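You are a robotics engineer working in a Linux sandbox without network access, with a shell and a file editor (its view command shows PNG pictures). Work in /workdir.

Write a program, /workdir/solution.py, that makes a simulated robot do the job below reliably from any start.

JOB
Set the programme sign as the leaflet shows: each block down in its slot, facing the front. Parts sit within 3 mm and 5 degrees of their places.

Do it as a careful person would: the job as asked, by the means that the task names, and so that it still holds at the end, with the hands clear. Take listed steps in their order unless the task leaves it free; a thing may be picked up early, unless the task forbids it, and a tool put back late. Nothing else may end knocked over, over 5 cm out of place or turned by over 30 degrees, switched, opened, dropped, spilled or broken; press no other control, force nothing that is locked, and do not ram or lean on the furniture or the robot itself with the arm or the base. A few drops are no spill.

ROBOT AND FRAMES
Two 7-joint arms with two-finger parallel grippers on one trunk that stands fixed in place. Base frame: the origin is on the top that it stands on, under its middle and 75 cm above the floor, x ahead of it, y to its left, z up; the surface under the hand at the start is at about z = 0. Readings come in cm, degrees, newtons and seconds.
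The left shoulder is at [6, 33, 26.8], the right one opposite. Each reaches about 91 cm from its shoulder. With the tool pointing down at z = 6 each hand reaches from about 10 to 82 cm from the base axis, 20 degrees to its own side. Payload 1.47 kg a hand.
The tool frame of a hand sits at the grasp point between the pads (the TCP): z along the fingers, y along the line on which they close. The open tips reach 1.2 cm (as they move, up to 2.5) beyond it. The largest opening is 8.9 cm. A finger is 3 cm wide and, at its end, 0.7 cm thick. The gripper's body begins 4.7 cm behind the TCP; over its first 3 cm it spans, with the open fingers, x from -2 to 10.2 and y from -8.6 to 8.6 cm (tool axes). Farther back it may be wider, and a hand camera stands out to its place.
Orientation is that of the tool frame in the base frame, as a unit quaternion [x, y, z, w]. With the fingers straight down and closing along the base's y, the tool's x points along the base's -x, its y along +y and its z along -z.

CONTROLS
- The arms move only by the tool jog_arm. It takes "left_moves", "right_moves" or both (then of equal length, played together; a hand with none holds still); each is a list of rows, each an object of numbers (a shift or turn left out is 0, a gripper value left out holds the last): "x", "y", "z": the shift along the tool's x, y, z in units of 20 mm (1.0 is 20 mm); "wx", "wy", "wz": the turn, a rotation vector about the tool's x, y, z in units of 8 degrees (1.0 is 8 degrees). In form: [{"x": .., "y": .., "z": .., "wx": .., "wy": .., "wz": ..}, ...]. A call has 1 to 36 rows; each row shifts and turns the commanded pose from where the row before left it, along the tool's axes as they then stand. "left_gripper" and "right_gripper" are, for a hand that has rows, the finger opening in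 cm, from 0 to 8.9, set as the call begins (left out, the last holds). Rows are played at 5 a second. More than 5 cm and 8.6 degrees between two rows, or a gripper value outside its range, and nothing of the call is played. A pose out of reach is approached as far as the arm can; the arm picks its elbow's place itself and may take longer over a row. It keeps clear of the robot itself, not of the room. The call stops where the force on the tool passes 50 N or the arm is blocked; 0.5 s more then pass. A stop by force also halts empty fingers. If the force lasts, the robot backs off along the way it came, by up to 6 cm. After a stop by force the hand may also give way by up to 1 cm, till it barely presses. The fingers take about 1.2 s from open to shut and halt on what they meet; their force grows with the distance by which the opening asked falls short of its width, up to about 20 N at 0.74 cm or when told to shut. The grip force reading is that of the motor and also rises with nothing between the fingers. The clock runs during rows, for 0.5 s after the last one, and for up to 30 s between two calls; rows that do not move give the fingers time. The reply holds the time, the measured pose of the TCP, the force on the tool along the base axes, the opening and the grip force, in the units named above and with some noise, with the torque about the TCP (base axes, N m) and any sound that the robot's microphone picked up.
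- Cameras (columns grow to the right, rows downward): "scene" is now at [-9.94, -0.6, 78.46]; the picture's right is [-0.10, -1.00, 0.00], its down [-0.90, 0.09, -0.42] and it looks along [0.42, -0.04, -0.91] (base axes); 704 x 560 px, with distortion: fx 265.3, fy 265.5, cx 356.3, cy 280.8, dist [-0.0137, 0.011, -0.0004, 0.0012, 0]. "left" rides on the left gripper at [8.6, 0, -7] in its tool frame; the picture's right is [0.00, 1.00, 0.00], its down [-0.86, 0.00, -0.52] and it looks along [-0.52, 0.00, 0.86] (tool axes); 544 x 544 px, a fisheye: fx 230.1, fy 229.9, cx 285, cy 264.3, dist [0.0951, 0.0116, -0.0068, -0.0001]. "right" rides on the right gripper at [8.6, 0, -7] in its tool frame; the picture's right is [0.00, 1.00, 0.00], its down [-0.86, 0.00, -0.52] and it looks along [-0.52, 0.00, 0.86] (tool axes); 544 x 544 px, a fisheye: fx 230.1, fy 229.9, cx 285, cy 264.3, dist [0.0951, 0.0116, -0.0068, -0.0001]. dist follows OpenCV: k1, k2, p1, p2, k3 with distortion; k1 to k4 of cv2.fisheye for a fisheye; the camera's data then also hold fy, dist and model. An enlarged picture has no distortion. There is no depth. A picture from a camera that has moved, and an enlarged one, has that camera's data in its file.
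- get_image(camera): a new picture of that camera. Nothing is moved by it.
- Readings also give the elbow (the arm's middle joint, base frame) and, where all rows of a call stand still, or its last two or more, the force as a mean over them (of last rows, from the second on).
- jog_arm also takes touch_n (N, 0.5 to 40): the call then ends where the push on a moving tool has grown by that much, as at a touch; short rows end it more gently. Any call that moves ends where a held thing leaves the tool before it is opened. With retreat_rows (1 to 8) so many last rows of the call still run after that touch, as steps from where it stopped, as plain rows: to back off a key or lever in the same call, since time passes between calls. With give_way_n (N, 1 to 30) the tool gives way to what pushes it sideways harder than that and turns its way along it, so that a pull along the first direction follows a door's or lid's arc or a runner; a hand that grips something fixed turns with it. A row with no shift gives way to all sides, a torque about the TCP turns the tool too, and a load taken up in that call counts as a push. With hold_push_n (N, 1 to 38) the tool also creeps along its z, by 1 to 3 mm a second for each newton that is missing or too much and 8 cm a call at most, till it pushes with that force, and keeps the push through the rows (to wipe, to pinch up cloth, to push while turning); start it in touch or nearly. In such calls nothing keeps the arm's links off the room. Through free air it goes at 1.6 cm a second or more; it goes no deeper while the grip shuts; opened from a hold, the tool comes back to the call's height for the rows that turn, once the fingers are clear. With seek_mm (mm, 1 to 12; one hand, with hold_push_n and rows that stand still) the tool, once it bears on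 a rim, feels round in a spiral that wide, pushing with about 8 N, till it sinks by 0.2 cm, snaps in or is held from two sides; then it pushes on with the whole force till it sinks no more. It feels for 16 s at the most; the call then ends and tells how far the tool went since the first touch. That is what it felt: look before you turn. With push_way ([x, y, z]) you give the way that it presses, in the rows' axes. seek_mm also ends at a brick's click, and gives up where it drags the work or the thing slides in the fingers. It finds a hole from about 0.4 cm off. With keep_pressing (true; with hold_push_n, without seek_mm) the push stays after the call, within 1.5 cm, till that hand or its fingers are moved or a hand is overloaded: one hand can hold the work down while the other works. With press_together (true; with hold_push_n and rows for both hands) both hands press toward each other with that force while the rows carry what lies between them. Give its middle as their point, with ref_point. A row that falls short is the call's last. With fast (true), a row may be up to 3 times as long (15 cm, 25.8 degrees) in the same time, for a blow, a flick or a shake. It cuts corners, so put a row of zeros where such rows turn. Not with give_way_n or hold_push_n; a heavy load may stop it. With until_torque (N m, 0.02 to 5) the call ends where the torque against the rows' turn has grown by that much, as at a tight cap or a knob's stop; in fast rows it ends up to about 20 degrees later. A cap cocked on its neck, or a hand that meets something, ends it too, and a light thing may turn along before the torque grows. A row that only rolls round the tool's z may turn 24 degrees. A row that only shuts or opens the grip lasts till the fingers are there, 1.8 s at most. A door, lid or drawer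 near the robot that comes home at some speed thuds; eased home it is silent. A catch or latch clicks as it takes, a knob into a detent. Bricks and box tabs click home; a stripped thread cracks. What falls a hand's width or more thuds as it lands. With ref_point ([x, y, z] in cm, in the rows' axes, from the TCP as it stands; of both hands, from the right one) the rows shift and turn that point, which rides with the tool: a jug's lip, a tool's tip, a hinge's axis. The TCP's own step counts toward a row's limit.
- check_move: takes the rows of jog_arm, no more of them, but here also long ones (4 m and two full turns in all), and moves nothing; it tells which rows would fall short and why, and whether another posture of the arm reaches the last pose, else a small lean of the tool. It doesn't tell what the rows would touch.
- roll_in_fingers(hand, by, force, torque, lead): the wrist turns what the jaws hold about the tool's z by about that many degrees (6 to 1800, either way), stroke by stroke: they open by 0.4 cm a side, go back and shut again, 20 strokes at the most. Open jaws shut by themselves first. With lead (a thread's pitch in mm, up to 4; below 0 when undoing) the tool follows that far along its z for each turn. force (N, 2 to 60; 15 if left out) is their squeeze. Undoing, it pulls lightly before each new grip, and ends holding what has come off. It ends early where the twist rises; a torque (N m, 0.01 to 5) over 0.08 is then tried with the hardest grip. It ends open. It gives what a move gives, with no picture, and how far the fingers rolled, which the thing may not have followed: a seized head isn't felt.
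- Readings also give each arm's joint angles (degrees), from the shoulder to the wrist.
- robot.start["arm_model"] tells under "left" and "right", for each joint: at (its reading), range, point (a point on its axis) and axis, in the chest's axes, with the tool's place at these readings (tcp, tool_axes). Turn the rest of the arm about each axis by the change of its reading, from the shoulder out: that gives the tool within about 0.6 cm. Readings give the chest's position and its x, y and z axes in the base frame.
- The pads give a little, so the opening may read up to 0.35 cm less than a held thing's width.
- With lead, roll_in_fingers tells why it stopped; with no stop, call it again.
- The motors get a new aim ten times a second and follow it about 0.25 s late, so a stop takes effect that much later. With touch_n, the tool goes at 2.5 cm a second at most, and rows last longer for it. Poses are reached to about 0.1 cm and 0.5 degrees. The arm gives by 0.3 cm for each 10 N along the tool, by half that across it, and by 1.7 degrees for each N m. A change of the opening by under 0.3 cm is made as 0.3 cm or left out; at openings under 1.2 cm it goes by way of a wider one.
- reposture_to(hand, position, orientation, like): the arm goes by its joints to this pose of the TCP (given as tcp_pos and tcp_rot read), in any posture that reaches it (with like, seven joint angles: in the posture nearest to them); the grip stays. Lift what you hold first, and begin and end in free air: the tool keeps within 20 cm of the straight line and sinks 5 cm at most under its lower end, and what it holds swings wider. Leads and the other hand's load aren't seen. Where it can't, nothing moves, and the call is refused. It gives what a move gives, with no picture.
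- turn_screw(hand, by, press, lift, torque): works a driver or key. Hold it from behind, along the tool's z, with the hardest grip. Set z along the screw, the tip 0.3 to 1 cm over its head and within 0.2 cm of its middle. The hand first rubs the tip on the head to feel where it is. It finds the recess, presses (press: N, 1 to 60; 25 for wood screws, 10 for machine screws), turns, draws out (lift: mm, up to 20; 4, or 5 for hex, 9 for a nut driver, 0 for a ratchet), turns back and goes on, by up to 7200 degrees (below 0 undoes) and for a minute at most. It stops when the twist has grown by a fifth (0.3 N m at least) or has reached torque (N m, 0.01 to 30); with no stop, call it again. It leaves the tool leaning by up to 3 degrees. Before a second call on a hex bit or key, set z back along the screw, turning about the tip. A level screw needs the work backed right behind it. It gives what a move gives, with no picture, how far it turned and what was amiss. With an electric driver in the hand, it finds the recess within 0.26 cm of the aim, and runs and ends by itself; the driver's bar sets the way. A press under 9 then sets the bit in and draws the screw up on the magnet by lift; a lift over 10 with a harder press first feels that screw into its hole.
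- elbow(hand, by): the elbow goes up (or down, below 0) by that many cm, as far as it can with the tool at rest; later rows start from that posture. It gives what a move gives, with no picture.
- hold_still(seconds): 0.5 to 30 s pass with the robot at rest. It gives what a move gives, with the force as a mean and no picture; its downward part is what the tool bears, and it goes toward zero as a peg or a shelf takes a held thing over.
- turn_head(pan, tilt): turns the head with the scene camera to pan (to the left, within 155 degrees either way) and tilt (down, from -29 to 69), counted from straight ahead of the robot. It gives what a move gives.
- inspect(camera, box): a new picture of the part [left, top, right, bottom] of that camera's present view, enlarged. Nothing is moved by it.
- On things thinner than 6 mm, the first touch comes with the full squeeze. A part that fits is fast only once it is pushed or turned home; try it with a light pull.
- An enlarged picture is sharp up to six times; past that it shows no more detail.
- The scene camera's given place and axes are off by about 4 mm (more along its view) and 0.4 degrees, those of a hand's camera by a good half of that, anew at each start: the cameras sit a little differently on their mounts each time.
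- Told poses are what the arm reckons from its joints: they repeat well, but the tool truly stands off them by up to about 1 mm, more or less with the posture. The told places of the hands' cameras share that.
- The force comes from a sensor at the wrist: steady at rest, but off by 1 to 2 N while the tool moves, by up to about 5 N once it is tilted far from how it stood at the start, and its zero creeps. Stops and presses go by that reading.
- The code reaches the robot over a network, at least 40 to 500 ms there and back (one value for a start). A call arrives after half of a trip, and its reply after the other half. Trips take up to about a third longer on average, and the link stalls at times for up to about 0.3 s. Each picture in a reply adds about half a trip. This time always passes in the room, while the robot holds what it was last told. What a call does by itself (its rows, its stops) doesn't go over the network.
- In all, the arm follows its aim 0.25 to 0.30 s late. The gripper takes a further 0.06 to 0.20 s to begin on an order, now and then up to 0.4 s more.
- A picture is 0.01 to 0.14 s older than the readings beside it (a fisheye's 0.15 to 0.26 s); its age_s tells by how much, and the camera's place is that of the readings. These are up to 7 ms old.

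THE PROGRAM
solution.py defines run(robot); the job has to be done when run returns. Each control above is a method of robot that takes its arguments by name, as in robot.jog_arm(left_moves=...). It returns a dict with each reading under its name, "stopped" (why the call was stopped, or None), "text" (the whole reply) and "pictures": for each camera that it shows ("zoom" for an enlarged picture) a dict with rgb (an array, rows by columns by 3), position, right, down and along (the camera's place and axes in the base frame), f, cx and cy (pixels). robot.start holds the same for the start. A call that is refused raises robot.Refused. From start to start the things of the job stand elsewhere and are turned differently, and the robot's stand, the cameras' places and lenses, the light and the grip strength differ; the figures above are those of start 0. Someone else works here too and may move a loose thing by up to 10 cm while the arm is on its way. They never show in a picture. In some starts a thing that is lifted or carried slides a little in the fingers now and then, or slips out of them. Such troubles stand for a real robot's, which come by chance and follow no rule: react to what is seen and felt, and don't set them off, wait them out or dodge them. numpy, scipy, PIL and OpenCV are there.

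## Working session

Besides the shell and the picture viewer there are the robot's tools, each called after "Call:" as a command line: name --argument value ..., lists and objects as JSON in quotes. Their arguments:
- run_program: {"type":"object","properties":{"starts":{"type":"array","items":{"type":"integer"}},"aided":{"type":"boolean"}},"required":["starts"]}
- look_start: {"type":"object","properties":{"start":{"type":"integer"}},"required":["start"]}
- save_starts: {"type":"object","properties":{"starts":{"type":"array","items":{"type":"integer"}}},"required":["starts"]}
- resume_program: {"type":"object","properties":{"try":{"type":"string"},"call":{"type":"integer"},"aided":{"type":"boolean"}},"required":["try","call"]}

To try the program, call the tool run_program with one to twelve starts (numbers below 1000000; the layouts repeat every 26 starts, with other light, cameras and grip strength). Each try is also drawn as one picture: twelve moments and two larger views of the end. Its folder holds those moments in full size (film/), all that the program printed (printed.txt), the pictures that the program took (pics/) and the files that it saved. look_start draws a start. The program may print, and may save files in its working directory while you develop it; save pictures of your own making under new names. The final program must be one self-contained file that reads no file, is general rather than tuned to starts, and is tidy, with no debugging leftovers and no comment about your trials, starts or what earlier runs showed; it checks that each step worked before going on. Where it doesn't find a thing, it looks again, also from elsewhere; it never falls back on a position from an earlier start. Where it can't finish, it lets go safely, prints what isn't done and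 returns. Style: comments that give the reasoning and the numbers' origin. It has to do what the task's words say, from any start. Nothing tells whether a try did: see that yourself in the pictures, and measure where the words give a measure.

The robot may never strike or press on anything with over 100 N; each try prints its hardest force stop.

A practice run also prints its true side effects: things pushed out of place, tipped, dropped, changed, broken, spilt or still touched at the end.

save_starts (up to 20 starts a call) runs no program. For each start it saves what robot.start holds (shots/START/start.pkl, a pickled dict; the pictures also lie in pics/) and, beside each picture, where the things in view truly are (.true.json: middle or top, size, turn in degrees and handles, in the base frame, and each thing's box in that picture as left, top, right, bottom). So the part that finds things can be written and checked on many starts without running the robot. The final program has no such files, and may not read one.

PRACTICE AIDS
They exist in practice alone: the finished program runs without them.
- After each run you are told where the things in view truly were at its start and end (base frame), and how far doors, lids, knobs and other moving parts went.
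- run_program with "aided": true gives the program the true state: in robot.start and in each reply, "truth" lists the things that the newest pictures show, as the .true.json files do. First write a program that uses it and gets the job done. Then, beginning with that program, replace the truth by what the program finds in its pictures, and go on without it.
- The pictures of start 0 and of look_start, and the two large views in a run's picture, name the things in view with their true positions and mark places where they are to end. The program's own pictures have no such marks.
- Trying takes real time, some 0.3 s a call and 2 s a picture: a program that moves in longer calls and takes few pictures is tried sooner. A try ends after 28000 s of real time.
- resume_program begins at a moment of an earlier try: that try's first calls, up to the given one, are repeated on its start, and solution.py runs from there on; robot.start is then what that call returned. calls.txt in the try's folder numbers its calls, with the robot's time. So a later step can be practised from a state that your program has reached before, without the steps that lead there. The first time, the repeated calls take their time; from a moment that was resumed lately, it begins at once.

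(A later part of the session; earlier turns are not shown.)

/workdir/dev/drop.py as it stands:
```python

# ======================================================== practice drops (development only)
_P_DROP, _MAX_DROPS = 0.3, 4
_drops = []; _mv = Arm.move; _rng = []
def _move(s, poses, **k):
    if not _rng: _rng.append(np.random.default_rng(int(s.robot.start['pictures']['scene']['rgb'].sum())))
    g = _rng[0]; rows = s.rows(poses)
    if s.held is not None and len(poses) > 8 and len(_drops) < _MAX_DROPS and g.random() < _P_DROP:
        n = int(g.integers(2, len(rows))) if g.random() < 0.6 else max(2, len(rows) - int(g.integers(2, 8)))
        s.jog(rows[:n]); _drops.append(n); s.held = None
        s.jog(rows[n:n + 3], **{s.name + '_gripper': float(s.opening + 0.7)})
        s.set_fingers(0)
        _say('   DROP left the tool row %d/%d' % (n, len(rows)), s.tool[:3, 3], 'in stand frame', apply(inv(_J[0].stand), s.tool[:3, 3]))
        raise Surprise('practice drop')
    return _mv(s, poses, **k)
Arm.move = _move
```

```bash
cd /workdir; wc -l src/*; cat dev/mk.sh; cat src/a_geometry.py
```

```text
  206 src/a_geometry.py
  215 src/b_vision.py
  250 src/c_things.py
  220 src/d_arm.py
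  575 src/e_job.py
 1466 total
cd /workdir
case "$1" in
 final) cat src/[a-y]_*.py > solution.py;;
 drop) cat src/[a-y]_*.py dev/shim.py dev/drop.py > solution.py;;
 *) cat src/[a-y]_*.py dev/shim.py > solution.py;;
esac
python3 -m py_compile solution.py && wc -l solution.py
"""Sets the programme sign as the leaflet shows it.

The head camera finds the stand, the leaflet and the blocks. A block is told by comparing its
face with the leaflet's tiles, so neither the text nor the font is built in. Each block is then
measured again by a hand camera, taken by its faces, and felt into its slot. A block that can't
go straight there (it lies, has slid in the fingers, or no one grip reaches both places) is first
stood up on the bare table. Whatever comes as a surprise leads to a new look at the whole table.

Lengths are in cm, angles in degrees, forces in N. A pose is a 4 x 4 matrix in the base frame.
Block, stand and leaflet all have x along the reading direction, y to the back and z up.
"""
import contextlib
import copy
import functools
import itertools
from collections import Counter, namedtuple

import cv2
import numpy as np
from numpy.linalg import inv, norm
from scipy.ndimage import binary_fill_holes, gaussian_filter1d
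from scipy.optimize import least_squares
from scipy.spatial.transform import Rotation

# The things' own sizes, measured in enlarged pictures.
BLOCK = np.array([1.3, 0.6, 2.3])       # half sizes of a block
ROUNDING = 0.08                         # radius of its edges
STAND = np.array([16.0, 5.5])           # half length and half depth of the stand
RISER = 0.95                            # y where its upper step begins
STEPS = ((-2.77, 2.8), (3.21, 6.8))     # y of the slots and height, for lower and upper step
RIM = 0.17                              # the steps' edges are rounded, and show that much below the top
COLUMNS, PITCH = 10, 3.05               # slots in a step, and their spacing
SLOT = np.array([1.36, 0.66])           # half sizes of a slot's mouth
DEPTH = 1.2                             # of a slot, and of a pocket in the trays
POCKET = np.array([1.95, 1.25])         # half outer sizes of a pocket
BOARD = 0.9                             # thickness of a tray
SHEET = np.array([21.0, 29.7])          # half width and height of the leaflet (A3)
BARS, BAR = (5.8, 16.15), 19.8          # heights of its two brown bars, and their half length
TILE_RISE, TILE_PITCH = 3.45, 3.875     # a tile's middle above its bar, and the tiles' spacing

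UP = np.array([0.0, 0.0, 1.0])
DOWN = np.diag([1.0, -1.0, -1.0, 1.0])  # a tool that points down, its camera towards +x
CORNERS = np.array(list(itertools.product((-1, 1), repeat=3)), float)


class Surprise(Exception):
    """The world is not as it was last seen, or a step did not work."""


# ---------------------------------------------------------------- geometry

def frame(position=(0, 0, 0), axes=np.eye(3)):
    pose = np.eye(4)
    pose[:3, :3], pose[:3, 3] = axes, position
    return pose


def shift(x=0.0, y=0.0, z=0.0):
    return frame((x, y, z))


def turn(x=0.0, y=0.0, z=0.0):
    """The turn by a rotation vector."""
    return frame(axes=Rotation.from_rotvec((x, y, z), degrees=True).as_matrix())


def nudge(six):
    return shift(*six[:3]) @ turn(*six[3:])


def turn_of(pose):
    return Rotation.from_matrix(pose[:3, :3]).as_rotvec(degrees=True)


def heading(vector):
    return np.degrees(np.arctan2(vector[1], vector[0]))


def level(pose, height=0.0):
    """The pose set upright at that height."""
    return shift(*pose[:2, 3], height) @ turn(z=heading(pose[:3, 0]))


def raised(pose, by):
    return shift(z=by) @ pose


def at_height(pose, height):
    return raised(pose, height - pose[2, 3])


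def apply(pose, points):
    return np.asarray(points) @ pose[:3, :3].T + pose[:3, 3]


def unit(vectors):
    return vectors / norm(vectors, axis=-1, keepdims=True)


def distance(a, b):
    return norm(a[:3, 3] - b[:3, 3])


def angle(a, b):
    return norm(turn_of(inv(a) @ b))


def lattice(xs, ys, zs):
    return np.stack(np.meshgrid(xs, ys, zs, indexing='ij'), -1).squeeze()


class Box(namedtuple('Box', 'pose half')):
    @classmethod
    def spanning(cls, pose, low, high):
        low, high = np.array(low, float), np.array(high, float)
        return cls(pose @ shift(*(low + high) / 2), abs(high - low) / 2)

    def corners(self):
        return apply(self.pose, CORNERS * self.half)

    def skin(self, spacing):
        """Points on its faces."""
        points = lattice(*[np.linspace(-h, h, int(2 * h / spacing) + 2) for h in self.half])
        return apply(self.pose, points[(abs(points) >= self.half - 1e-6).any(-1)])

    def gap(self, points):
        """How far outside the points lie (below 0: inside)."""
        beyond = abs(apply(inv(self.pose), points)) - self.half
        return norm(np.maximum(beyond, 0), axis=-1) + np.minimum(beyond.max(-1), 0)

    def hides(self, points, eye):
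        """Whether the line of sight passes through the box; its own faces stay in view."""
        back, half = inv(self.pose), self.half - 0.02
        start = apply(back, eye)
        way = apply(back, points) - start + 1e-9
        a, b = (-half - start) / way, (half - start) / way
        enter, leave = np.minimum(a, b).max(-1), np.maximum(a, b).min(-1)
        return (0 < enter) & (enter < np.minimum(leave, 1))


def slot_pose(slot):
    """Where a seated block is, in the stand's frame. A slot is (step, column)."""
    y, top = STEPS[slot[0]]
    return shift((slot[1] - (COLUMNS - 1) / 2) * PITCH, y, top - DEPTH + BLOCK[2])


def stand_boxes(pose, filled=(), grown=0.0):
    """The two steps, and the blocks in the filled slots."""
    return ([Box.spanning(pose, (-STAND[0], front, 0), (*STAND, top))
             for front, (_, top) in zip((-STAND[1], RISER), STEPS)]
            + [Box(pose @ slot_pose(slot), BLOCK + grown) for slot in filled])


def pocket_box(pose):
    """The pocket round the foot of a block."""
    return Box.spanning(pose, (*-POCKET, -BLOCK[2]), (*POCKET, DEPTH - BLOCK[2]))


def hand_parts(narrow, wide):
    """Low and high corners, in the tool's frame, of the hand's half on the side of +y.

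    First tip, finger, knuckle and lever as they sweep between the two openings (measured in
    pictures), then palm, camera and wrist.
    """
    finger = [((-1.5, narrow / 2, near), (1.5, wide / 2 + thick, far))
              for near, far, thick in ((0.5, 2.5, 0.7), (-1.5, 0.5, 1.3), (-3, -1.5, 2.5), (-7.7, -3, 4.15))]
    return np.array(finger + [((-2, 0, -7.7), (3.5, 5, -4.7)), ((3.5, 0, -7.7), (10.2, 4, -4.7)),
                              ((-4, 0, -14), (11, 6, -7.7)), ((-5.5, 0, -30), (5.5, 5.5, -14))])


def hand_screens(tool, opening):
    """The parts of a hand that its own camera sees."""
    return [Box.spanning(tool, low * (1, side, 1), high * (1, side, 1))
            for low, high in hand_parts(opening, opening)[:5] for side in (-1, 1)]


@functools.lru_cache(None)
def hand_skin(narrow, wide, margin):
    """Points that far outside the fingers, and 0.5 cm farther outside the rest of the hand."""
    boxes = [Box.spanning(np.eye(4), *part) for part in hand_parts(narrow, wide)]
    half = np.concatenate([Box(box.pose, box.half + margin).skin(0.4) for box in boxes[:3]]
                          + [Box(box.pose, box.half + margin + 0.5).skin(1.1) for box in boxes[3:]])
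    return np.r_[half, half * (1, -1, 1)]


class Relief:
    """How high things stand over the table. What is clear of it has a free way down, too."""
    GROUND = lattice(np.arange(-20, 80, 0.5), np.arange(-70, 70, 0.5), 0)
    CELL = 0.1

    def __init__(self, boxes=(), ground=np.zeros(GROUND.shape[:2])):
        self.top = cv2.resize(np.float32(ground), None, fx=0.5 / self.CELL, fy=0.5 / self.CELL,
                              interpolation=cv2.INTER_NEAREST)
        for corners in sorted((box.corners() for box in boxes), key=lambda corners: corners[:, 2].max()):
            cv2.fillConvexPoly(self.top, cv2.convexHull(self.cells(corners)[:, ::-1]), corners[:, 2].max())

    def cells(self, points):
        return np.int32((points[:, :2] - self.GROUND[0, 0, :2] + 0.25) / self.CELL)

    def clears(self, points):
        cells = np.ravel_multi_index(self.cells(points).T, self.top.shape, mode='clip')
        return (points[:, 2] > self.top.take(cells)).all()

    def clears_hand(self, tool, narrow, wide, margin=0.1):
        skin = hand_skin(round(narrow, 1), round(wide, 1), margin)
        return all(self.clears(apply(tool, skin[::step])) for step in (23, 1))  # a sample first, for speed
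```

```bash
cd /workdir; cat src/b_vision.py
```

```text
# ---------------------------------------------------------------- pictures

def colour_cast(rgb):
    """The commonest colour among bright pixels; table, leaflet and arms are all neutral."""
    pixels = rgb[::3, ::3].reshape(-1, 3).astype(float)
    pixels = pixels[(pixels.min(1) > 30) & (pixels.max(1) < 250)]
    tint = np.log(pixels) - np.log(pixels).mean(1, keepdims=True)
    cast = np.zeros(3)
    for width in (0.2, 0.15, 0.1, 0.07, 0.05, 0.05):
        weight = pixels.min(1) ** 2 * np.exp(-((tint - cast) ** 2).sum(1) / (2 * width ** 2))
        cast = weight @ tint / weight.sum()
    return np.exp(cast)


BLUENESS = np.array([-0.5, -0.5, 1.0])


def is_blue(rgb):
    """Blocks measure 0.3 and more, the table 0, wood -0.3 and less."""
    return rgb @ BLUENESS > 0.14 * (rgb.mean(-1) + 10)


def is_wood(rgb):
    return rgb @ BLUENESS < -0.14 * (rgb.mean(-1) + 10)


def is_block(rgb):
    """Seen aslant a block mirrors the tray and loses its blue, but it stays darker than all round it."""
    red = rgb[..., 0]
    return is_blue(rgb) | (~is_wood(rgb) & (red < 0.42 * np.median(red)))


def is_brown(rgb):
    """The stand's wood and the leaflet's bars are redder than the yellowish trays and floor."""
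    light = rgb.mean(-1) + 10
    return (rgb @ (1, -1.8, 0.8) > 0.03 * light) & (rgb @ (1, 0, -1) > 0.1 * light)


class View:
    """A picture that is read at points in space."""

    def __init__(self, picture, cast, correction=np.eye(4), screens=()):
        self.lens = picture
        self.rgb = cv2.GaussianBlur(picture['rgb'].astype(np.float32), (0, 0), 0.6) / cast.astype(np.float32)
        axes = np.column_stack([picture[name] for name in ('right', 'down', 'along')])
        self.pose = frame(picture['position'], Rotation.from_matrix(axes).as_matrix()) @ correction
        self.eye = self.pose[:3, 3]
        self.screens = list(screens)    # the hand's own parts

    def pixels(self, points):
        """Columns and rows of the points, and whether they are in the picture."""
        x, y, z = np.moveaxis(apply(inv(self.pose), points), -1, 0)
        model, k = self.lens.get('model'), self.lens.get('dist')
        radius = np.hypot(x, y) + 1e-9
        angle = np.arctan2(radius, z)
        if model == 'fisheye':
            scale = angle * np.polyval([*k[::-1], 1], angle ** 2) / radius
            u, v = x * scale, y * scale
        else:
            u, v = x / np.maximum(z, 0.1), y / np.maximum(z, 0.1)
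        if model == 'radial':
            r2 = u * u + v * v
            gain = np.polyval([k[4], k[1], k[0], 1], r2)
            u, v = (u * gain + 2 * k[2] * u * v + k[3] * (r2 + 2 * u * u),
                    v * gain + 2 * k[3] * u * v + k[2] * (r2 + 2 * v * v))
        column = self.lens['f'] * u + self.lens['cx']
        row = self.lens.get('fy', self.lens['f']) * v + self.lens['cy']
        rows, columns = self.rgb.shape[:2]
        # A fisheye's picture fades to black 61 degrees off its axis.
        inside = (angle < np.radians(60)) & (column > 0) & (row > 0) & (column < columns - 1) & (row < rows - 1)
        return column, row, inside

    def colours(self, points):
        """The colours at a 2-D or 3-D array of points."""
        column, row = (a.reshape(len(a), -1).astype(np.float32) for a in self.pixels(points)[:2])
        return cv2.remap(self.rgb, column, row, cv2.INTER_LINEAR).reshape(points.shape)

    def sees(self, points, screens=()):
        seen = self.pixels(points)[2]
        for box in [*self.screens, *screens]:
            seen[seen] = ~box.hides(points[seen], self.eye)
        return seen

    def cast_on(self, points, height):
        """Where the lines of sight through the points meet a level plane."""
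        way = points - self.eye
        return self.eye + way * (height - self.eye[2]) / way[..., 2:]


def level_grid(centre, radius, step):
    ticks = step * np.arange(-int(radius / step), int(radius / step) + 1)
    return lattice(centre[0] + ticks, centre[1] + ticks, centre[2])


def blobs(mask, grid, least):
    """The mask's patches of at least that area, largest first, as points of the grid."""
    count, labels, stats, _ = cv2.connectedComponentsWithStats(mask.astype(np.uint8))
    area = stats[:, cv2.CC_STAT_AREA] * norm(grid[1, 0] - grid[0, 0]) ** 2
    return [grid[labels == i] for i in np.argsort(-area) if i > 0 and area[i] >= least]


def match_outlines(view, colour, shapes, centre, radius, step, screens=()):
    """Slides the outline of each shape (a list of boxes round the origin) over the picture.

    Returns for each shape its best place at the centre's height, the area gained there
    (inside the outline: area of that colour less area of other colours), and the outline's area.
    """
    def outline(box):
        flat = view.cast_on(box.corners() + centre, centre[2]) - centre
        return cv2.convexHull((flat[:, 1::-1] / step).astype(np.float32))

    hulls = [[outline(box) for box in shape] for shape in shapes]
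    half = int(max(abs(hull).max() for parts in hulls for hull in parts)) + 1
    grid = level_grid(centre, radius + half * step, step)
    mask = binary_fill_holes(colour(view.colours(grid)))    # glyphs are holes in the blue
    evidence = (np.where(mask, 1, -1) * view.sees(grid, screens)).astype(np.float32)
    results = []
    for parts in hulls:
        stencil = np.zeros((2 * half + 1,) * 2, np.float32)
        for hull in parts:
            cv2.fillConvexPoly(stencil, np.int32(16 * (hull + half)), 1, shift=4)
        gain = cv2.GaussianBlur(cv2.matchTemplate(evidence, stencil, cv2.TM_CCORR), (3, 3), 0)
        i, j = np.unravel_index(gain.argmax(), gain.shape)
        results.append((grid[i + half, j + half], gain[i, j] * step ** 2, stencil.sum() * step ** 2))
    return results


# A short piece of an edge in a thing's frame. `contrast` weighs the colours whose rise towards
# `out` marks it (zeros: any change does); it shows `bulge` farther out, as the edge is rounded.
Edge = namedtuple('Edge', 'middle half out contrast bulge')
ANY = np.zeros(3)


def stand_edges(eye):
    edges = []
    for (y, top), sides in zip(STEPS, (((-STAND[1], -1),), ((RISER, -1), (STAND[1], 1)))):
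        top -= RIM
        for x in PITCH * (np.arange(COLUMNS) - (COLUMNS - 1) / 2):
            for s in (-1, 1):   # a slot is darker than its rim
                edges.append(Edge((x, y + s * SLOT[1], top), (0.9, 0, 0), (0, s, 0), (1, 0, 0), 0))
                edges.append(Edge((x + s * SLOT[0], y, top), (0, 0.4, 0), (s, 0, 0), (1, 0, 0), 0))
            edges += [Edge((x, side, top), (1, 0, 0), (0, s, 0), ANY, 0) for side, s in sides]
        edges += [Edge((s * STAND[0], y + d, top), (0, 0.6, 0), (s, 0, 0), ANY, 0)
                  for s in (-1, 1) for d in (-1.3, 0, 1.3)]
    return edges


def block_edges(eye):
    edges, core, axes = [], BLOCK - ROUNDING, np.eye(3)
    for along, s, t in itertools.product(range(3), (-1, 1), (-1, 1)):
        one, other = s * axes[along - 1], t * axes[along - 2]
        facing = [face @ eye > abs(face) @ BLOCK for face in (one, other)]
        pieces = int(round(BLOCK[along] / 0.35))
        half = axes[along] * (BLOCK[along] - 0.15) / pieces
        for k in range(1 - pieces, pieces, 2):
            middle = (one + other) * core + k * half
            if all(facing):
                edges.append(Edge(middle + 0.7 * ROUNDING * (one + other), half, one - other, ANY, 0))
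            elif any(facing):
                edges.append(Edge(middle, half, one + other, -BLUENESS, ROUNDING))
    return edges


def measure_edges(view, model, pose, screens, reach):
    """Looks across each edge in view for where it really is.

    Returns, in the thing's frame, the edges' places, the directions looked along, and how far
    along them each edge was found (nan: not at all).
    """
    eye = apply(inv(pose), view.eye)
    middle, half, out, contrast, bulge = (np.array(a, float) for a in zip(*model(eye)))
    across = unit(np.cross(middle - eye, half))
    across *= np.sign((across * out).sum(1))[:, None]
    middle = middle + bulge[:, None] * across
    seen = view.sees(apply(pose, middle + half), screens) & view.sees(apply(pose, middle - half), screens)
    middle, half, across, contrast = middle[seen], half[seen], across[seen], contrast[seen]
    if not seen.any():
        return middle, across, np.zeros(0)
    offsets, step = np.linspace(-reach, reach, 41, retstep=True)
    points = (middle[:, None, None] + np.linspace(-1, 1, 10)[:, None, None] * half[:, None, None]
              + offsets[:, None] * across[:, None, None])
    profile = view.colours(apply(pose, points)).mean(1) + 8
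    slope = gaussian_filter1d(profile, 0.03 / step, axis=1, order=1, mode='nearest')
    slope /= step * profile.mean((1, 2))[:, None, None]
    strength = np.where(contrast.any(1)[:, None], (slope * contrast[:, None]).sum(2), norm(slope, axis=2))
    peak = np.clip(strength.argmax(1), 1, len(offsets) - 2)
    before, at, after = (strength[np.arange(len(peak)), peak + d] for d in (-1, 0, 1))
    found = offsets[peak] + step * 0.5 * (before - after) / (before - 2 * at + after - 1e-9)
    # A true edge changes the colour by about a tenth or more within a millimetre.
    return middle, across, np.where((at >= before) & (at >= after) & (at > 1.0), found, np.nan)


def fit_edges(views, model, pose, slack, screens, reaches=(0.4, 0.3, 0.2, 0.2), axes=np.eye(4)):
    """Moves the pose till the model's edges lie on those in the pictures.

    `slack` is how far it may be off along and about `axes`. Returns the pose and the share of
    the edges in view that were found within a millimetre of their place.
    """
    own = np.kron(np.eye(2), axes[:3, :3].T @ pose[:3, :3])
    moved, stiffness = np.zeros(6), own.T / np.square(slack) @ own
    for reach in reaches:
        measured = [measure_edges(view, model, pose, screens(pose), reach) for view in views]
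        middle, across, found = (np.concatenate(a) for a in zip(*measured))
        if len(found) < 4:
            return pose, 0.0
        lever = np.c_[across, np.radians(np.cross(middle, across))][np.isfinite(found)]
        miss, change = found[np.isfinite(found)], np.zeros(6)
        for spread in reach * np.array([1, 0.6, 0.4, 0.25, 0.2, 0.2]):
            weight = 1 / (spread ** 2 + (lever @ change - miss) ** 2)   # Cauchy: strays count little
            change = np.linalg.solve(lever.T * weight @ lever + stiffness,
                                     lever.T * weight @ miss - stiffness @ moved)
        pose, moved = pose @ nudge(change), moved + change
    return pose, np.sum(abs(lever @ change - miss) < 0.1) / len(found)
```

```bash
cd /workdir; cat src/c_things.py
```

```text
# ---------------------------------------------------------------- the things

def search_stand(view, filled=(), screens=()):
    """Two rough poses, half a turn apart, where the outline covers most of the stand's colours."""
    def colour(rgb):
        return is_brown(rgb) | is_blue(rgb) if filled else is_brown(rgb)

    def best(yaws, centre, radius, step):
        shapes = [stand_boxes(turn(z=yaw) @ shift(z=-centre[2]), filled) for yaw in yaws]
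        results = match_outlines(view, colour, shapes, centre, radius, step, screens)
        return max(((gain, yaw, place) for yaw, (place, gain, _) in zip(yaws, results)), key=lambda r: r[0])

    grid = level_grid((30, 0, 4), 45, 0.5)
    patches = blobs(colour(view.colours(grid)) & view.sees(grid, screens), grid, 30)[:3]
    if not patches:
        raise Surprise('the stand is not in view')
    _, yaw, centre = max((best(range(0, 360, 6), patch.mean(0), 10, 0.5) for patch in patches), key=lambda r: r[0])
    ways = [best(yaw + flip + np.arange(-8, 9), centre, 4, 0.2) for flip in (0, 180)]
    return [shift(*place[:2]) @ turn(z=yaw) for _, yaw, place in ways]


def fit_stand(view, guesses, filled=(), screens=()):
    """The best fit from those guesses, and the share of edges found."""
    def own_screens(pose):
        return [*screens, *stand_boxes(raised(pose, -RIM), filled, 0.3)]

    return max((fit_edges([view], stand_edges, guess, (1, 1, 0.3, 0.5, 0.5, 3), own_screens,
                          (0.8, 0.5, 0.35, 0.25, 0.2)) for guess in guesses), key=lambda fit: fit[1])


def solve_mount(views, stands):
    """How a hand camera sits on its mount, from the stand as it was seen from several sides.

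    With the right correction all views show one and the same stand, level on the table.
    """
    marks = np.array([slot_pose((step, column))[:3, 3] for step in (0, 1) for column in (1, 8)])
    seen = [apply(inv(view.pose) @ stand, marks) for view, stand in zip(views, stands)]

    def placed(x):
        return level(stands[0]) @ shift(x[6], x[7]) @ turn(z=x[8])

    def misses(x):
        apart = [apply(view.pose @ nudge(x[:6]), own) - apply(placed(x), marks) for view, own in zip(views, seen)]
        return np.r_[np.ravel(apart), 0.2 * x[:6]]  # 0.07 cm of noise against 0.35 cm or degrees of play

    result = least_squares(misses, np.zeros(9))
    return nudge(result.x[:6]), placed(result.x), abs(result.fun[:-6]).max()


def find_leaflet(view):
    """The leaflet's pose (origin amid its lower edge), from the two brown bars with blue above them."""
    grid = level_grid((50, 0, 10), 45, 0.25)
    bars = []
    for patch in blobs(is_brown(view.colours(grid)) & view.sees(grid), grid, 25):
        middle = patch.mean(0)
        way = np.linalg.svd(patch - middle, full_matrices=False)[2][0]
        way *= -np.sign(np.cross(middle - view.eye, way)[2])    # from left to right
        along, beyond = (patch - middle) @ way, np.cross(UP, way)
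        above = middle + np.linspace(-15, 15, 60)[:, None, None] * way + np.arange(2, 6)[:, None] * beyond
        if np.ptp(along) > 30 and np.ptp(patch @ beyond) < 5 and is_blue(view.colours(above)).mean() > 0.25:
            bars.append([middle + along.min() * way, middle + along.max() * way])
    if len(bars) != len(BARS):
        raise Surprise('the leaflet is not in view')
    ends = np.concatenate(sorted(bars, key=lambda bar: norm(np.mean(bar, 0) - view.eye)))
    model = [(side * BAR, 0, height) for height in BARS for side in (-1, 1)]

    def placed(x):
        return shift(x[0], x[1]) @ turn(z=x[2]) @ turn(x=-x[3])

    guess = [*ends[:2, :2].mean(0), heading(ends[1] - ends[0]), 30]
    return placed(least_squares(lambda x: (view.cast_on(apply(placed(x), model), 10) - ends).ravel(), guess).x)


def sheet_grid(pose, half_width, half_height, step):
    """Points on the pose's x-z plane, in rows from the top down."""
    xs, zs = (step * np.arange(-int(half / step), int(half / step) + 1) for half in (half_width, half_height))
    return apply(pose, lattice(xs, 0, zs[::-1]).swapaxes(0, 1))


def trace_glyph(view, grid):
    """The white mark on a blue ground, scaled to one height; None if there is none."""
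    rgb = view.colours(grid)
    red = cv2.GaussianBlur(rgb[..., 0], (0, 0), 1)      # red parts white from blue best
    ground = np.percentile(red, 25)
    _, labels = cv2.connectedComponents((red > (ground + np.percentile(red, 99)) / 2).astype(np.uint8))
    rim = np.r_[labels[0], labels[-1], labels[:, 0], labels[:, -1], 0]
    mark = ~np.isin(labels, rim)                        # what reaches the rim is not the glyph
    if mark.mean() < 0.01 or red[mark].mean() < 1.5 * ground + 5:
        return None
    rows, columns = np.nonzero(mark)
    ink = np.clip((red - ground) / (red[mark].mean() - ground), 0, 1) * cv2.dilate(np.uint8(mark), np.ones((7, 7)))
    middle = np.array([columns.min() + columns.max(), rows.min() + rows.max()]) / 2
    scale = 32 / (np.ptp(rows) + 1)
    image = cv2.warpAffine(np.float32(ink), np.c_[scale * np.eye(2), 23.5 - scale * middle], (48, 48))
    return cv2.GaussianBlur(image, (0, 0), 1.0)


MATCH = 0.95    # a glyph correlates with its tile by 0.97 or more, look-alikes (5 and S) by 0.91


def likeness(glyph, tile):
    return cv2.matchTemplate(np.pad(glyph, 2), tile, cv2.TM_CCOEFF_NORMED).max()


def read_leaflet(view, pose):
    """The glyph wanted in each slot that is not to stay empty."""
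    tiles = {}
    for step, column in itertools.product(range(len(STEPS)), range(COLUMNS)):
        middle = shift((column - (COLUMNS - 1) / 2) * TILE_PITCH, 0, BARS[step] + TILE_RISE)
        grid = sheet_grid(pose @ middle, 1.8, 2.5, 0.06)
        if is_blue(view.colours(grid)).mean() > 0.3:
            tiles[step, column] = trace_glyph(view, grid)
            if tiles[step, column] is None or not view.sees(grid).all():
                raise Surprise('a tile of the leaflet cannot be read')
    return tiles


RESTING = (0.5, 0.5, 0.02, 0.3, 0.3, 8)     # slack of a block whose height and lean are known


class Block:
    """A block outside the stand. Its front and top are known only once a glyph has been read."""

    def __init__(self, pose, pocketed, quality):
        self.pose, self.pocketed, self.quality = pose, pocketed, quality
        self.slots = set()      # those whose tile it matches
        self.marked = False     # a glyph was seen on it, wanted or not
        self.examined = False   # a hand camera has been round it
        self.stuck = False      # no way was found to take it

    def screens(self, pose):
        return [pocket_box(pose)] if self.pocketed else []

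    def upright(self):
        return (self.pose[2, 2] if self.slots else abs(self.pose[2, 2])) > 0.98

    def read(self, views, tiles):
        """Compares the faces in view with the tiles, and turns the pose to face as the glyph does."""
        best = MATCH
        flips = [self.pose @ flip for flip in (np.eye(4), turn(z=180), turn(x=180), turn(y=180))]
        for view, pose in itertools.product(views, flips[:2] if self.pocketed else flips):
            grid = sheet_grid(pose @ shift(0, -BLOCK[1], 0.55), 1.25, 1.65, 0.04)   # glyphs sit high
            if unit(view.eye - pose[:3, 3]) @ pose[:3, 1] > -0.2 or view.sees(grid).mean() < 0.9:
                continue
            glyph = trace_glyph(view, grid)
            if glyph is not None:
                self.marked = True
                scores = {slot: likeness(glyph, tile) for slot, tile in tiles.items()}
                if max(scores.values()) > best:
                    best = max(scores.values())
                    self.pose, self.slots = pose, {slot for slot in scores if scores[slot] > best - 0.025}


def blue_patches(view, centre, radius, screens):
    """Patches of blue on a level plane, each at least half as large as a block's top."""
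    grid = level_grid(centre, radius, 0.15)
    mask = binary_fill_holes(is_blue(view.colours(grid)))
    mask[mask] = view.sees(view.cast_on(grid[mask], 0), screens)
    return blobs(cv2.morphologyEx(np.uint8(mask), cv2.MORPH_OPEN, np.ones((3, 3))), grid, 1.5)


def blue_near(view, point, screens):
    """The middle of the blue patch next to the point, if there is one."""
    middles = [patch.mean(0) for patch in blue_patches(view, point, 6, screens)]
    return min(middles, key=lambda middle: norm(middle - point), default=None)


def best_block(views, guesses, slack, screens):
    """Fits the edges from each guess (a pose, and whether it is in a pocket) and keeps the best."""
    blocks = []
    for pose, pocketed in guesses:
        block = Block(pose, pocketed, 0.0)
        block.pose, block.quality = fit_edges(views, block_edges, pose, slack,
                                              lambda pose: [*screens, *block.screens(pose)])
        blocks.append(block)
    return max(blocks, key=lambda block: block.quality)


def block_from_one_view(view, point, screens):
    """The block that shows at that point, taken to rest flat on one of its faces."""
    foot = view.cast_on(point, 3.5) * (1, 1, 0)
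    before = view.colours(level_grid(foot + 1.5 * unit((view.eye - foot) * (1, 1, 0)) + UP, 1.5, 0.25))
    on_tray = is_wood(before).sum() > 0.7 * (~is_block(before)).sum()
    ground = BOARD if on_tray else 0.0
    whole, above_rim = Box(np.eye(4), BLOCK), Box.spanning(np.eye(4), (*-BLOCK[:2], DEPTH - BLOCK[2]), BLOCK)
    rests = [(rest, whole, height) for rest, height in zip((turn(y=90), turn(x=90), np.eye(4)), BLOCK)]
    if on_tray:
        rests.append((np.eye(4), above_rim, BLOCK[2]))
    guesses = []
    for rest, part, height in rests:
        turns = [turn(z=yaw) @ rest for yaw in range(0, 180, 10)]
        results = match_outlines(view, is_block, [[Box(t @ part.pose, part.half)] for t in turns],
                                 view.cast_on(point, ground + height), 1.5, 0.08, screens)
        guesses += [(gain, shift(*place) @ t, part is above_rim) for t, (place, gain, _) in zip(turns, results)]
    guesses.sort(key=lambda guess: -guess[0])
    return best_block([view], [guess[1:] for guess in guesses[:5]], RESTING, screens)


def crossing(eyes, points):
    """The point nearest to all the lines of sight."""
    squashes = [np.eye(3) - np.outer(way, way) for way in unit(np.subtract(points, eyes))]
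    return np.linalg.lstsq(sum(squashes), sum(s @ eye for s, eye in zip(squashes, eyes)), rcond=None)[0]


def block_from_views(views, middles, screens, seats):
    """A block in whatever pose, from two or more views and where it shows in each. `seats` are likely poses."""
    eyes = [view.eye for view in views]
    centre = crossing(eyes, middles)
    # Flat on each face, and leaning: the top's direction in steps of 20 degrees, rolled about it.
    turns = [turn(z=yaw) @ rest for rest in (np.eye(4), turn(x=90), turn(y=90)) for yaw in range(0, 180, 10)]
    turns += [turn(z=yaw) @ turn(x=lean) @ turn(z=roll) for lean in (15, 35, 55, 75)
              for yaw in np.arange(0, 360, 20 / np.sin(np.radians(lean + 10))) for roll in range(0, 180, 30)]
    shapes = [[Box(t, BLOCK)] for t in turns]
    results = list(zip(*[match_outlines(view, is_block, shapes, centre, 1.2, 0.12, screens) for view in views]))
    order = np.argsort([-sum(gain for _, gain, _ in result) for result in results])
    guesses = [(shift(*crossing(eyes, [place for place, _, _ in results[i]])) @ turns[i], False) for i in order[:6]]
    guesses += [(seat, True) for seat in seats if norm(seat[:3, 3] - centre) < 2.5]
    return best_block(views, guesses, (0.5, 0.5, 0.5, 10, 10, 10), screens)


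def block_in_hand(view, tool, held):
    """Where a block that was `held` so in the tool's frame is now.

    The camera looks between the pads, along the block's faces. So it sees three corners of their
    outline as lines across the gap, which is enough for a shift and a turn between the pads.
    """
    eye = apply(inv(tool), view.eye) * (1, 0, 1)
    bearings = np.radians(np.arange(0, 90, 0.1))
    rays = np.column_stack([-np.sin(bearings), 0 * bearings, np.cos(bearings)])
    points = apply(tool, eye + 10 * rays + lattice(0, np.linspace(-0.36, 0.36, 18), 0)[:, None])
    lanes = view.colours(points).reshape(3, 6, -1, 3).mean(1) + 8
    slope = norm(gaussian_filter1d(lanes, 2, axis=1, order=1), axis=2) / lanes.mean(2)
    # The hand's mirror image in the top has edges too, but none that crosses all three lanes.
    line = gaussian_filter1d(np.minimum(slope.min(0) / 0.02, 1) * view.pixels(points[9])[2], 4)
    blue = np.cumsum(is_blue(lanes[1])) / 200
    outline = CORNERS[CORNERS[:, 1] > 0] * (BLOCK - ROUNDING / 2)
    slides = lattice(np.arange(-1, 1.01, 0.04), 0, np.arange(-0.8, 2.01, 0.04)).reshape(-1, 3)
    fits = []
    for by in range(-20, 21):
        turned = shift(z=1.2) @ turn(y=by) @ shift(z=-1.2) @ held   # about the middle of the pads
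        way = apply(turned, outline) + slides[:, None] - eye
        at = np.searchsorted(bearings[:-1], np.arctan2(-way[..., 0], way[..., 2]))
        first, last, nearest = at.min(1), at.max(1), at[:, norm(way[0], axis=1).argmin()]
        moved = np.hypot(norm(slides * (1.5, 1, 1), axis=1), by / 10)
        same = moved < 0.3      # within the noise of this measure
        score = line[first] + line[last] + line[nearest] + blue[last] - blue[first] - 0.15 * moved + 0.3 * same
        best = score.argmax()
        fits.append((score[best], held if same[best] else shift(*slides[best]) @ turned))
    return max(fits, key=lambda fit: fit[0])[1]
```

```bash
cd /workdir; cat src/d_arm.py
```

```text
# ---------------------------------------------------------------- the arms

HOVER = 5.6     # lifts a finger tip, or a held block's foot, clear of the blocks in the trays
SPARE = 1.6     # how much wider than a block the fingers open
STEEP = -0.45   # the tool's z is to point down by this much: it leans by little over 60 degrees at most
WRIST = Box(np.eye(4), np.full(3, 5.5)).skin(1.1)   # round the wrist's bend
TOUCH = 4.0     # a touch; the force reading is off by up to 2 N while the tool moves


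def enlarge(robot, camera, view, points):
    """An enlarged picture of the part of that camera's view that holds the points."""
    pixels = np.column_stack(view.pixels(points)[:2])
    size = np.array(view.rgb.shape[1::-1])
    half = size / 2 * np.clip(max(np.ptp(pixels, axis=0) / size), 1 / 6, 1)     # sharp up to six times
    middle = np.clip((pixels.min(0) + pixels.max(0)) / 2, half, size - half)
    box = [int(value) for value in (*(middle - half), *(middle + half))]
    return robot.inspect(camera=camera, box=box)['pictures']['zoom']


class Arm:
    """One arm and its camera. Its moves are laid out round its own shoulder."""

    def __init__(self, robot, name):
        self.robot, self.name = robot, name
        self.side = 1 if name == 'left' else -1
        self.shoulder = np.array([6.0, 33.0 * self.side, 26.8])
        self.held = None        # the pose of the block that it holds, in the tool's frame
        self.note(robot.start)
        picture = robot.start['pictures'][name]
        self.cast = colour_cast(picture['rgb'])
        self.camera = View(picture, self.cast)
        self.mount = inv(self.tool) @ self.camera.pose
        self.correction = np.eye(4)

    def note(self, reply):
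        axes = Rotation.from_quat(reply[self.name + '_tcp_rot']).as_matrix()
        self.tool = frame(reply[self.name + '_tcp_pos'], axes)
        self.opening = reply[self.name + '_grip_width']
        self.parked = False
        if self.held is not None and self.opening < BLOCK[1]:
            self.held = None
            raise Surprise('the block slipped out of the fingers')
        return reply['stopped']

    def foresee(self, tool):
        """The camera's view from that pose of the tool, without its picture."""
        view = copy.copy(self.camera)
        view.pose = tool @ self.mount @ self.correction
        view.eye, view.screens = view.pose[:3, 3], hand_screens(tool, self.opening)
        return view

    def look(self, points=None):
        """A new picture, enlarged to the points if there are any."""
        if points is None:
            picture = self.robot.get_image(camera=self.name)['pictures'][self.name]
        else:
            picture = enlarge(self.robot, self.name, self.foresee(self.tool), points)
        return View(picture, self.cast, self.correction, hand_screens(self.tool, self.opening))

    def polar(self, tool):
        """Radius and azimuth about the shoulder, and the twist of the last joint."""
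        way = (tool[:3, 3] - self.shoulder)[:2]
        return np.array([norm(way), heading(way), (heading(tool[:3, 1]) - heading(way) + 270) % 360 - 180])

    def from_polar(self, radius, azimuth, twist, height):
        return shift(*self.shoulder[:2]) @ turn(z=azimuth) @ shift(radius, 0, height) @ turn(z=twist) @ DOWN

    def wrist(self, tool):
        """The wrist's bend: by the arm model 24.7 behind the TCP and 7.6 off the tool's axis, towards the shoulder."""
        return apply(tool, 7.6 * unit(apply(inv(tool), self.shoulder) * (1, 1, 0)) - 24.7 * UP)

    def may_reach(self, tool, spare=0.0):
        """A quick guess, with so many cm to spare, that saves calls of check_move.

        The elbow's range lets the wrist be 13.4 to 64.9 from the shoulder; near the lower end the
        arm swings its elbow about and falls short. The last joint ends at 175 degrees. The back of
        the hand and the other arm's shoulder are each about 13 thick.
        """
        back = tool @ shift(z=-20)
        return (14.2 + spare < norm(self.wrist(tool) - self.shoulder) < 63.8 - spare
                and max(abs(self.polar(tool)[2]), abs(self.polar(back)[2])) < 171 - 3 * spare
                and norm((back[:3, 3] - self.shoulder * (1, -1, 1))[:2]) > 13.5 + spare)

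    def fits(self, tool, relief, narrow, wide, margin=0.1, spare=0.0):
        """Whether the arm may reach the pose, with room for wrist and hand while the fingers move so."""
        return (tool[2, 2] < STEEP and relief.clears_hand(tool, narrow, wide, margin) and self.may_reach(tool, spare)
                and relief.clears(self.wrist(tool) + WRIST))

    def entry(self, tool):
        """The pose, high up and well short of the leaflet, from which the hand goes to that one."""
        radius, azimuth, twist = self.polar(tool)
        return self.from_polar(np.clip(radius, 24, 32), azimuth, twist, max(24, tool[2, 3]))

    def route(self, start, end, height):
        """Poses from above one pose to above the other, round the shoulder and within the twist's range."""
        ends = np.array([self.polar(start), self.polar(end)])
        leans = [inv(self.from_polar(*polar, pose[2, 3])) @ pose for polar, pose in zip(ends, (start, end))]
        ends[:, 0] = np.maximum(ends[:, 0], 23)
        poses = [self.from_polar(*(ends[0] + part * (ends[1] - ends[0])), height) @ leans[0]
                 @ turn(*part * turn_of(inv(leans[0]) @ leans[1])) for part in np.linspace(0, 1, 9)]
        return [at_height(start, height), *poses, at_height(end, height)]

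    def rows(self, poses, length=4.0, turning=8.0):
        rows = []
        for start, end in zip([self.tool, *poses], poses):
            way, about = (inv(start) @ end)[:3, 3], turn_of(inv(start) @ end)
            count = int(max(norm(way) / length, norm(about) / turning)) + 1
            for i in range(count):
                step = np.r_[apply(turn(*-about * i / count), way) / 2, about / 8] / count    # 2 cm, 8 degrees
                rows.append(dict(zip(('x', 'y', 'z', 'wx', 'wy', 'wz'), step.tolist())))
        return rows

    def can_follow(self, poses):
        reply = self.robot.check_move(**{self.name + '_moves': self.rows(poses, 200, 200)})
        return 'every row is in reach' in reply['text']

    def jog(self, rows, **options):
        """Plays the rows; returns why they were stopped, if they were."""
        for first in range(0, len(rows), 36):
            stopped = self.note(self.robot.jog_arm(**{self.name + '_moves': rows[first:first + 36]}, **options))
            if stopped:
                return stopped
        return None

    def move(self, poses, **options):
        """A move through free air. The two still rows let the arm, which lags, come to rest."""
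        stopped = self.jog(self.rows(poses) + [{'x': 0}] * 2, **options)
        if stopped or distance(self.tool, poses[-1]) > 1.0:
            raise Surprise('the %s hand did not get through (%s)' % (self.name, stopped))

    def settle(self, tool):
        """A long move lands up to 1 mm off; a short one after it within 0.2 mm."""
        if distance(self.tool, tool) > 0.03 or angle(self.tool, tool) > 0.25:
            self.move([tool])

    def feel(self, tool):
        """Goes slowly to the pose or to a touch; returns how far above the pose it ended."""
        self.jog(self.rows([tool], 0.5) + [{'x': 0}], touch_n=TOUCH)
        return self.tool[2, 3] - tool[2, 3]

    def set_fingers(self, opening):
        self.held = None
        self.jog([{'x': 0}] * 4, **{self.name + '_gripper': float(opening)})

    def withdraw(self):
        """Straight up, and then in to the entry pose."""
        if self.tool[2, 3] < 22 or self.polar(self.tool)[0] > 44:
            lift = np.clip(20 - self.tool[2, 3], 0, HOVER + 1)
            self.jog(self.rows([raised(self.tool, lift), self.entry(self.tool)]))

    def reposture(self, tool, like):
        self.withdraw()
        orientation = Rotation.from_matrix(tool[:3, :3]).as_quat().tolist()
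        self.note(self.robot.reposture_to(hand=self.name, position=tool[:3, 3].tolist(), orientation=orientation,
                                          like=[float(joint) for joint in like]))

    def enter(self, tool):
        """Goes to the entry pose with the elbow up, whatever it drifted to in earlier moves."""
        entry = self.entry(tool)
        if distance(self.tool, entry) > 2 or angle(self.tool, entry) > 10:
            radius, azimuth, twist = self.polar(entry)
            self.reposture(entry, (-self.side * azimuth, 2.2 * (radius - 46), 0, 195 - 1.7 * radius, 0, 72,
                                   self.side * twist))

    def park(self):
        """Out to the side with the elbow outwards, where it hides least from the head camera."""
        if not self.parked:
            self.reposture(self.from_polar(42.5, 19 * self.side, -35 * self.side, 29), (75, -45, -68, 112, -41, 92, 0))
            self.parked = True


def width_in(grip):
    """The block's size between the pads. A grip is the tool's pose in the block's frame."""
    return 2 * BLOCK[abs(grip[:3, 1]).argmax()]


def grips(pose):
    """Ways to hold a block that lies so, the least awkward first, each with its cost."""
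    found = []
    for axis, sign in itertools.product(range(3), (1, -1)):
        closing = sign * pose[:3, axis]
        if abs(closing[2]) > 0.72:
            continue
        down = unit(closing * closing[2] - UP)
        plumb = frame(pose[:3, 3], np.column_stack([np.cross(closing, down), closing, down]))
        below = abs(down @ pose[:3, :3]) @ BLOCK
        deepest = min(below - 0.2, 2.6 - below)     # clear of the ground, and of a pocket's or slot's rim
        face = apply(pose, lattice(*[0 if i == axis else np.arange(0.1 - h, h, 0.2) for i, h in enumerate(BLOCK)]))
        for tilt, aside, shallow in itertools.product(range(-60, 61, 15), (0, -0.45, 0.45, -0.9, 0.9, -1.5, 1.5, -2.2, 2.2),
                                                      (0, 0.3, 0.6, 1.0, 1.6)):
            tip = deepest - shallow - 1.5 * abs(np.sin(np.radians(tilt)))   # a finger's corner goes deepest
            tool = plumb @ shift(aside, 0, tip) @ turn(y=tilt) @ shift(z=-2.5)
            local = apply(inv(tool), face)
            touched = face[(abs(local[..., 0]) < 1.5) & (abs(local[..., 2] - 0.5) < 2)]
            if len(touched) * 0.2 ** 2 > 0.55:      # cm2 under a pad
                cost = (abs(tilt) / 15 + 2 * (axis != 1) + abs(aside) + 25 / len(touched)
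                        + abs((touched.mean(0) - pose[:3, 3]) @ plumb[:3, 0]))
                found.append((cost, inv(pose) @ tool))
    return sorted(found, key=lambda way: way[0])


TABLE = Relief()
STANDING = shift(z=BLOCK[2])
LYING = [shift(z=BLOCK[0]) @ turn(y=by) for by in (90, -90)] + [shift(z=BLOCK[1]) @ turn(x=by) for by in (-90, 90)]
PLUMB = [shift(z=BLOCK[2]) @ turn(z=yaw) @ DOWN for yaw in (0, 180)]    # the usual grips


def above_table(pose, grip):
    tool = pose @ grip
    return tool[2, 2] < STEEP and TABLE.clears_hand(tool, width_in(grip), width_in(grip) + 1)


def righting_grips(lying):
    """For each lean of the hand, the best grip by which a block that lies so can be stood up."""
    found = {}
    for _, grip in grips(lying):
        if above_table(lying, grip) and above_table(STANDING, grip):
            found.setdefault(tuple(grip[:3, :3].round(1).flat), grip)
    return list(found.values())
```

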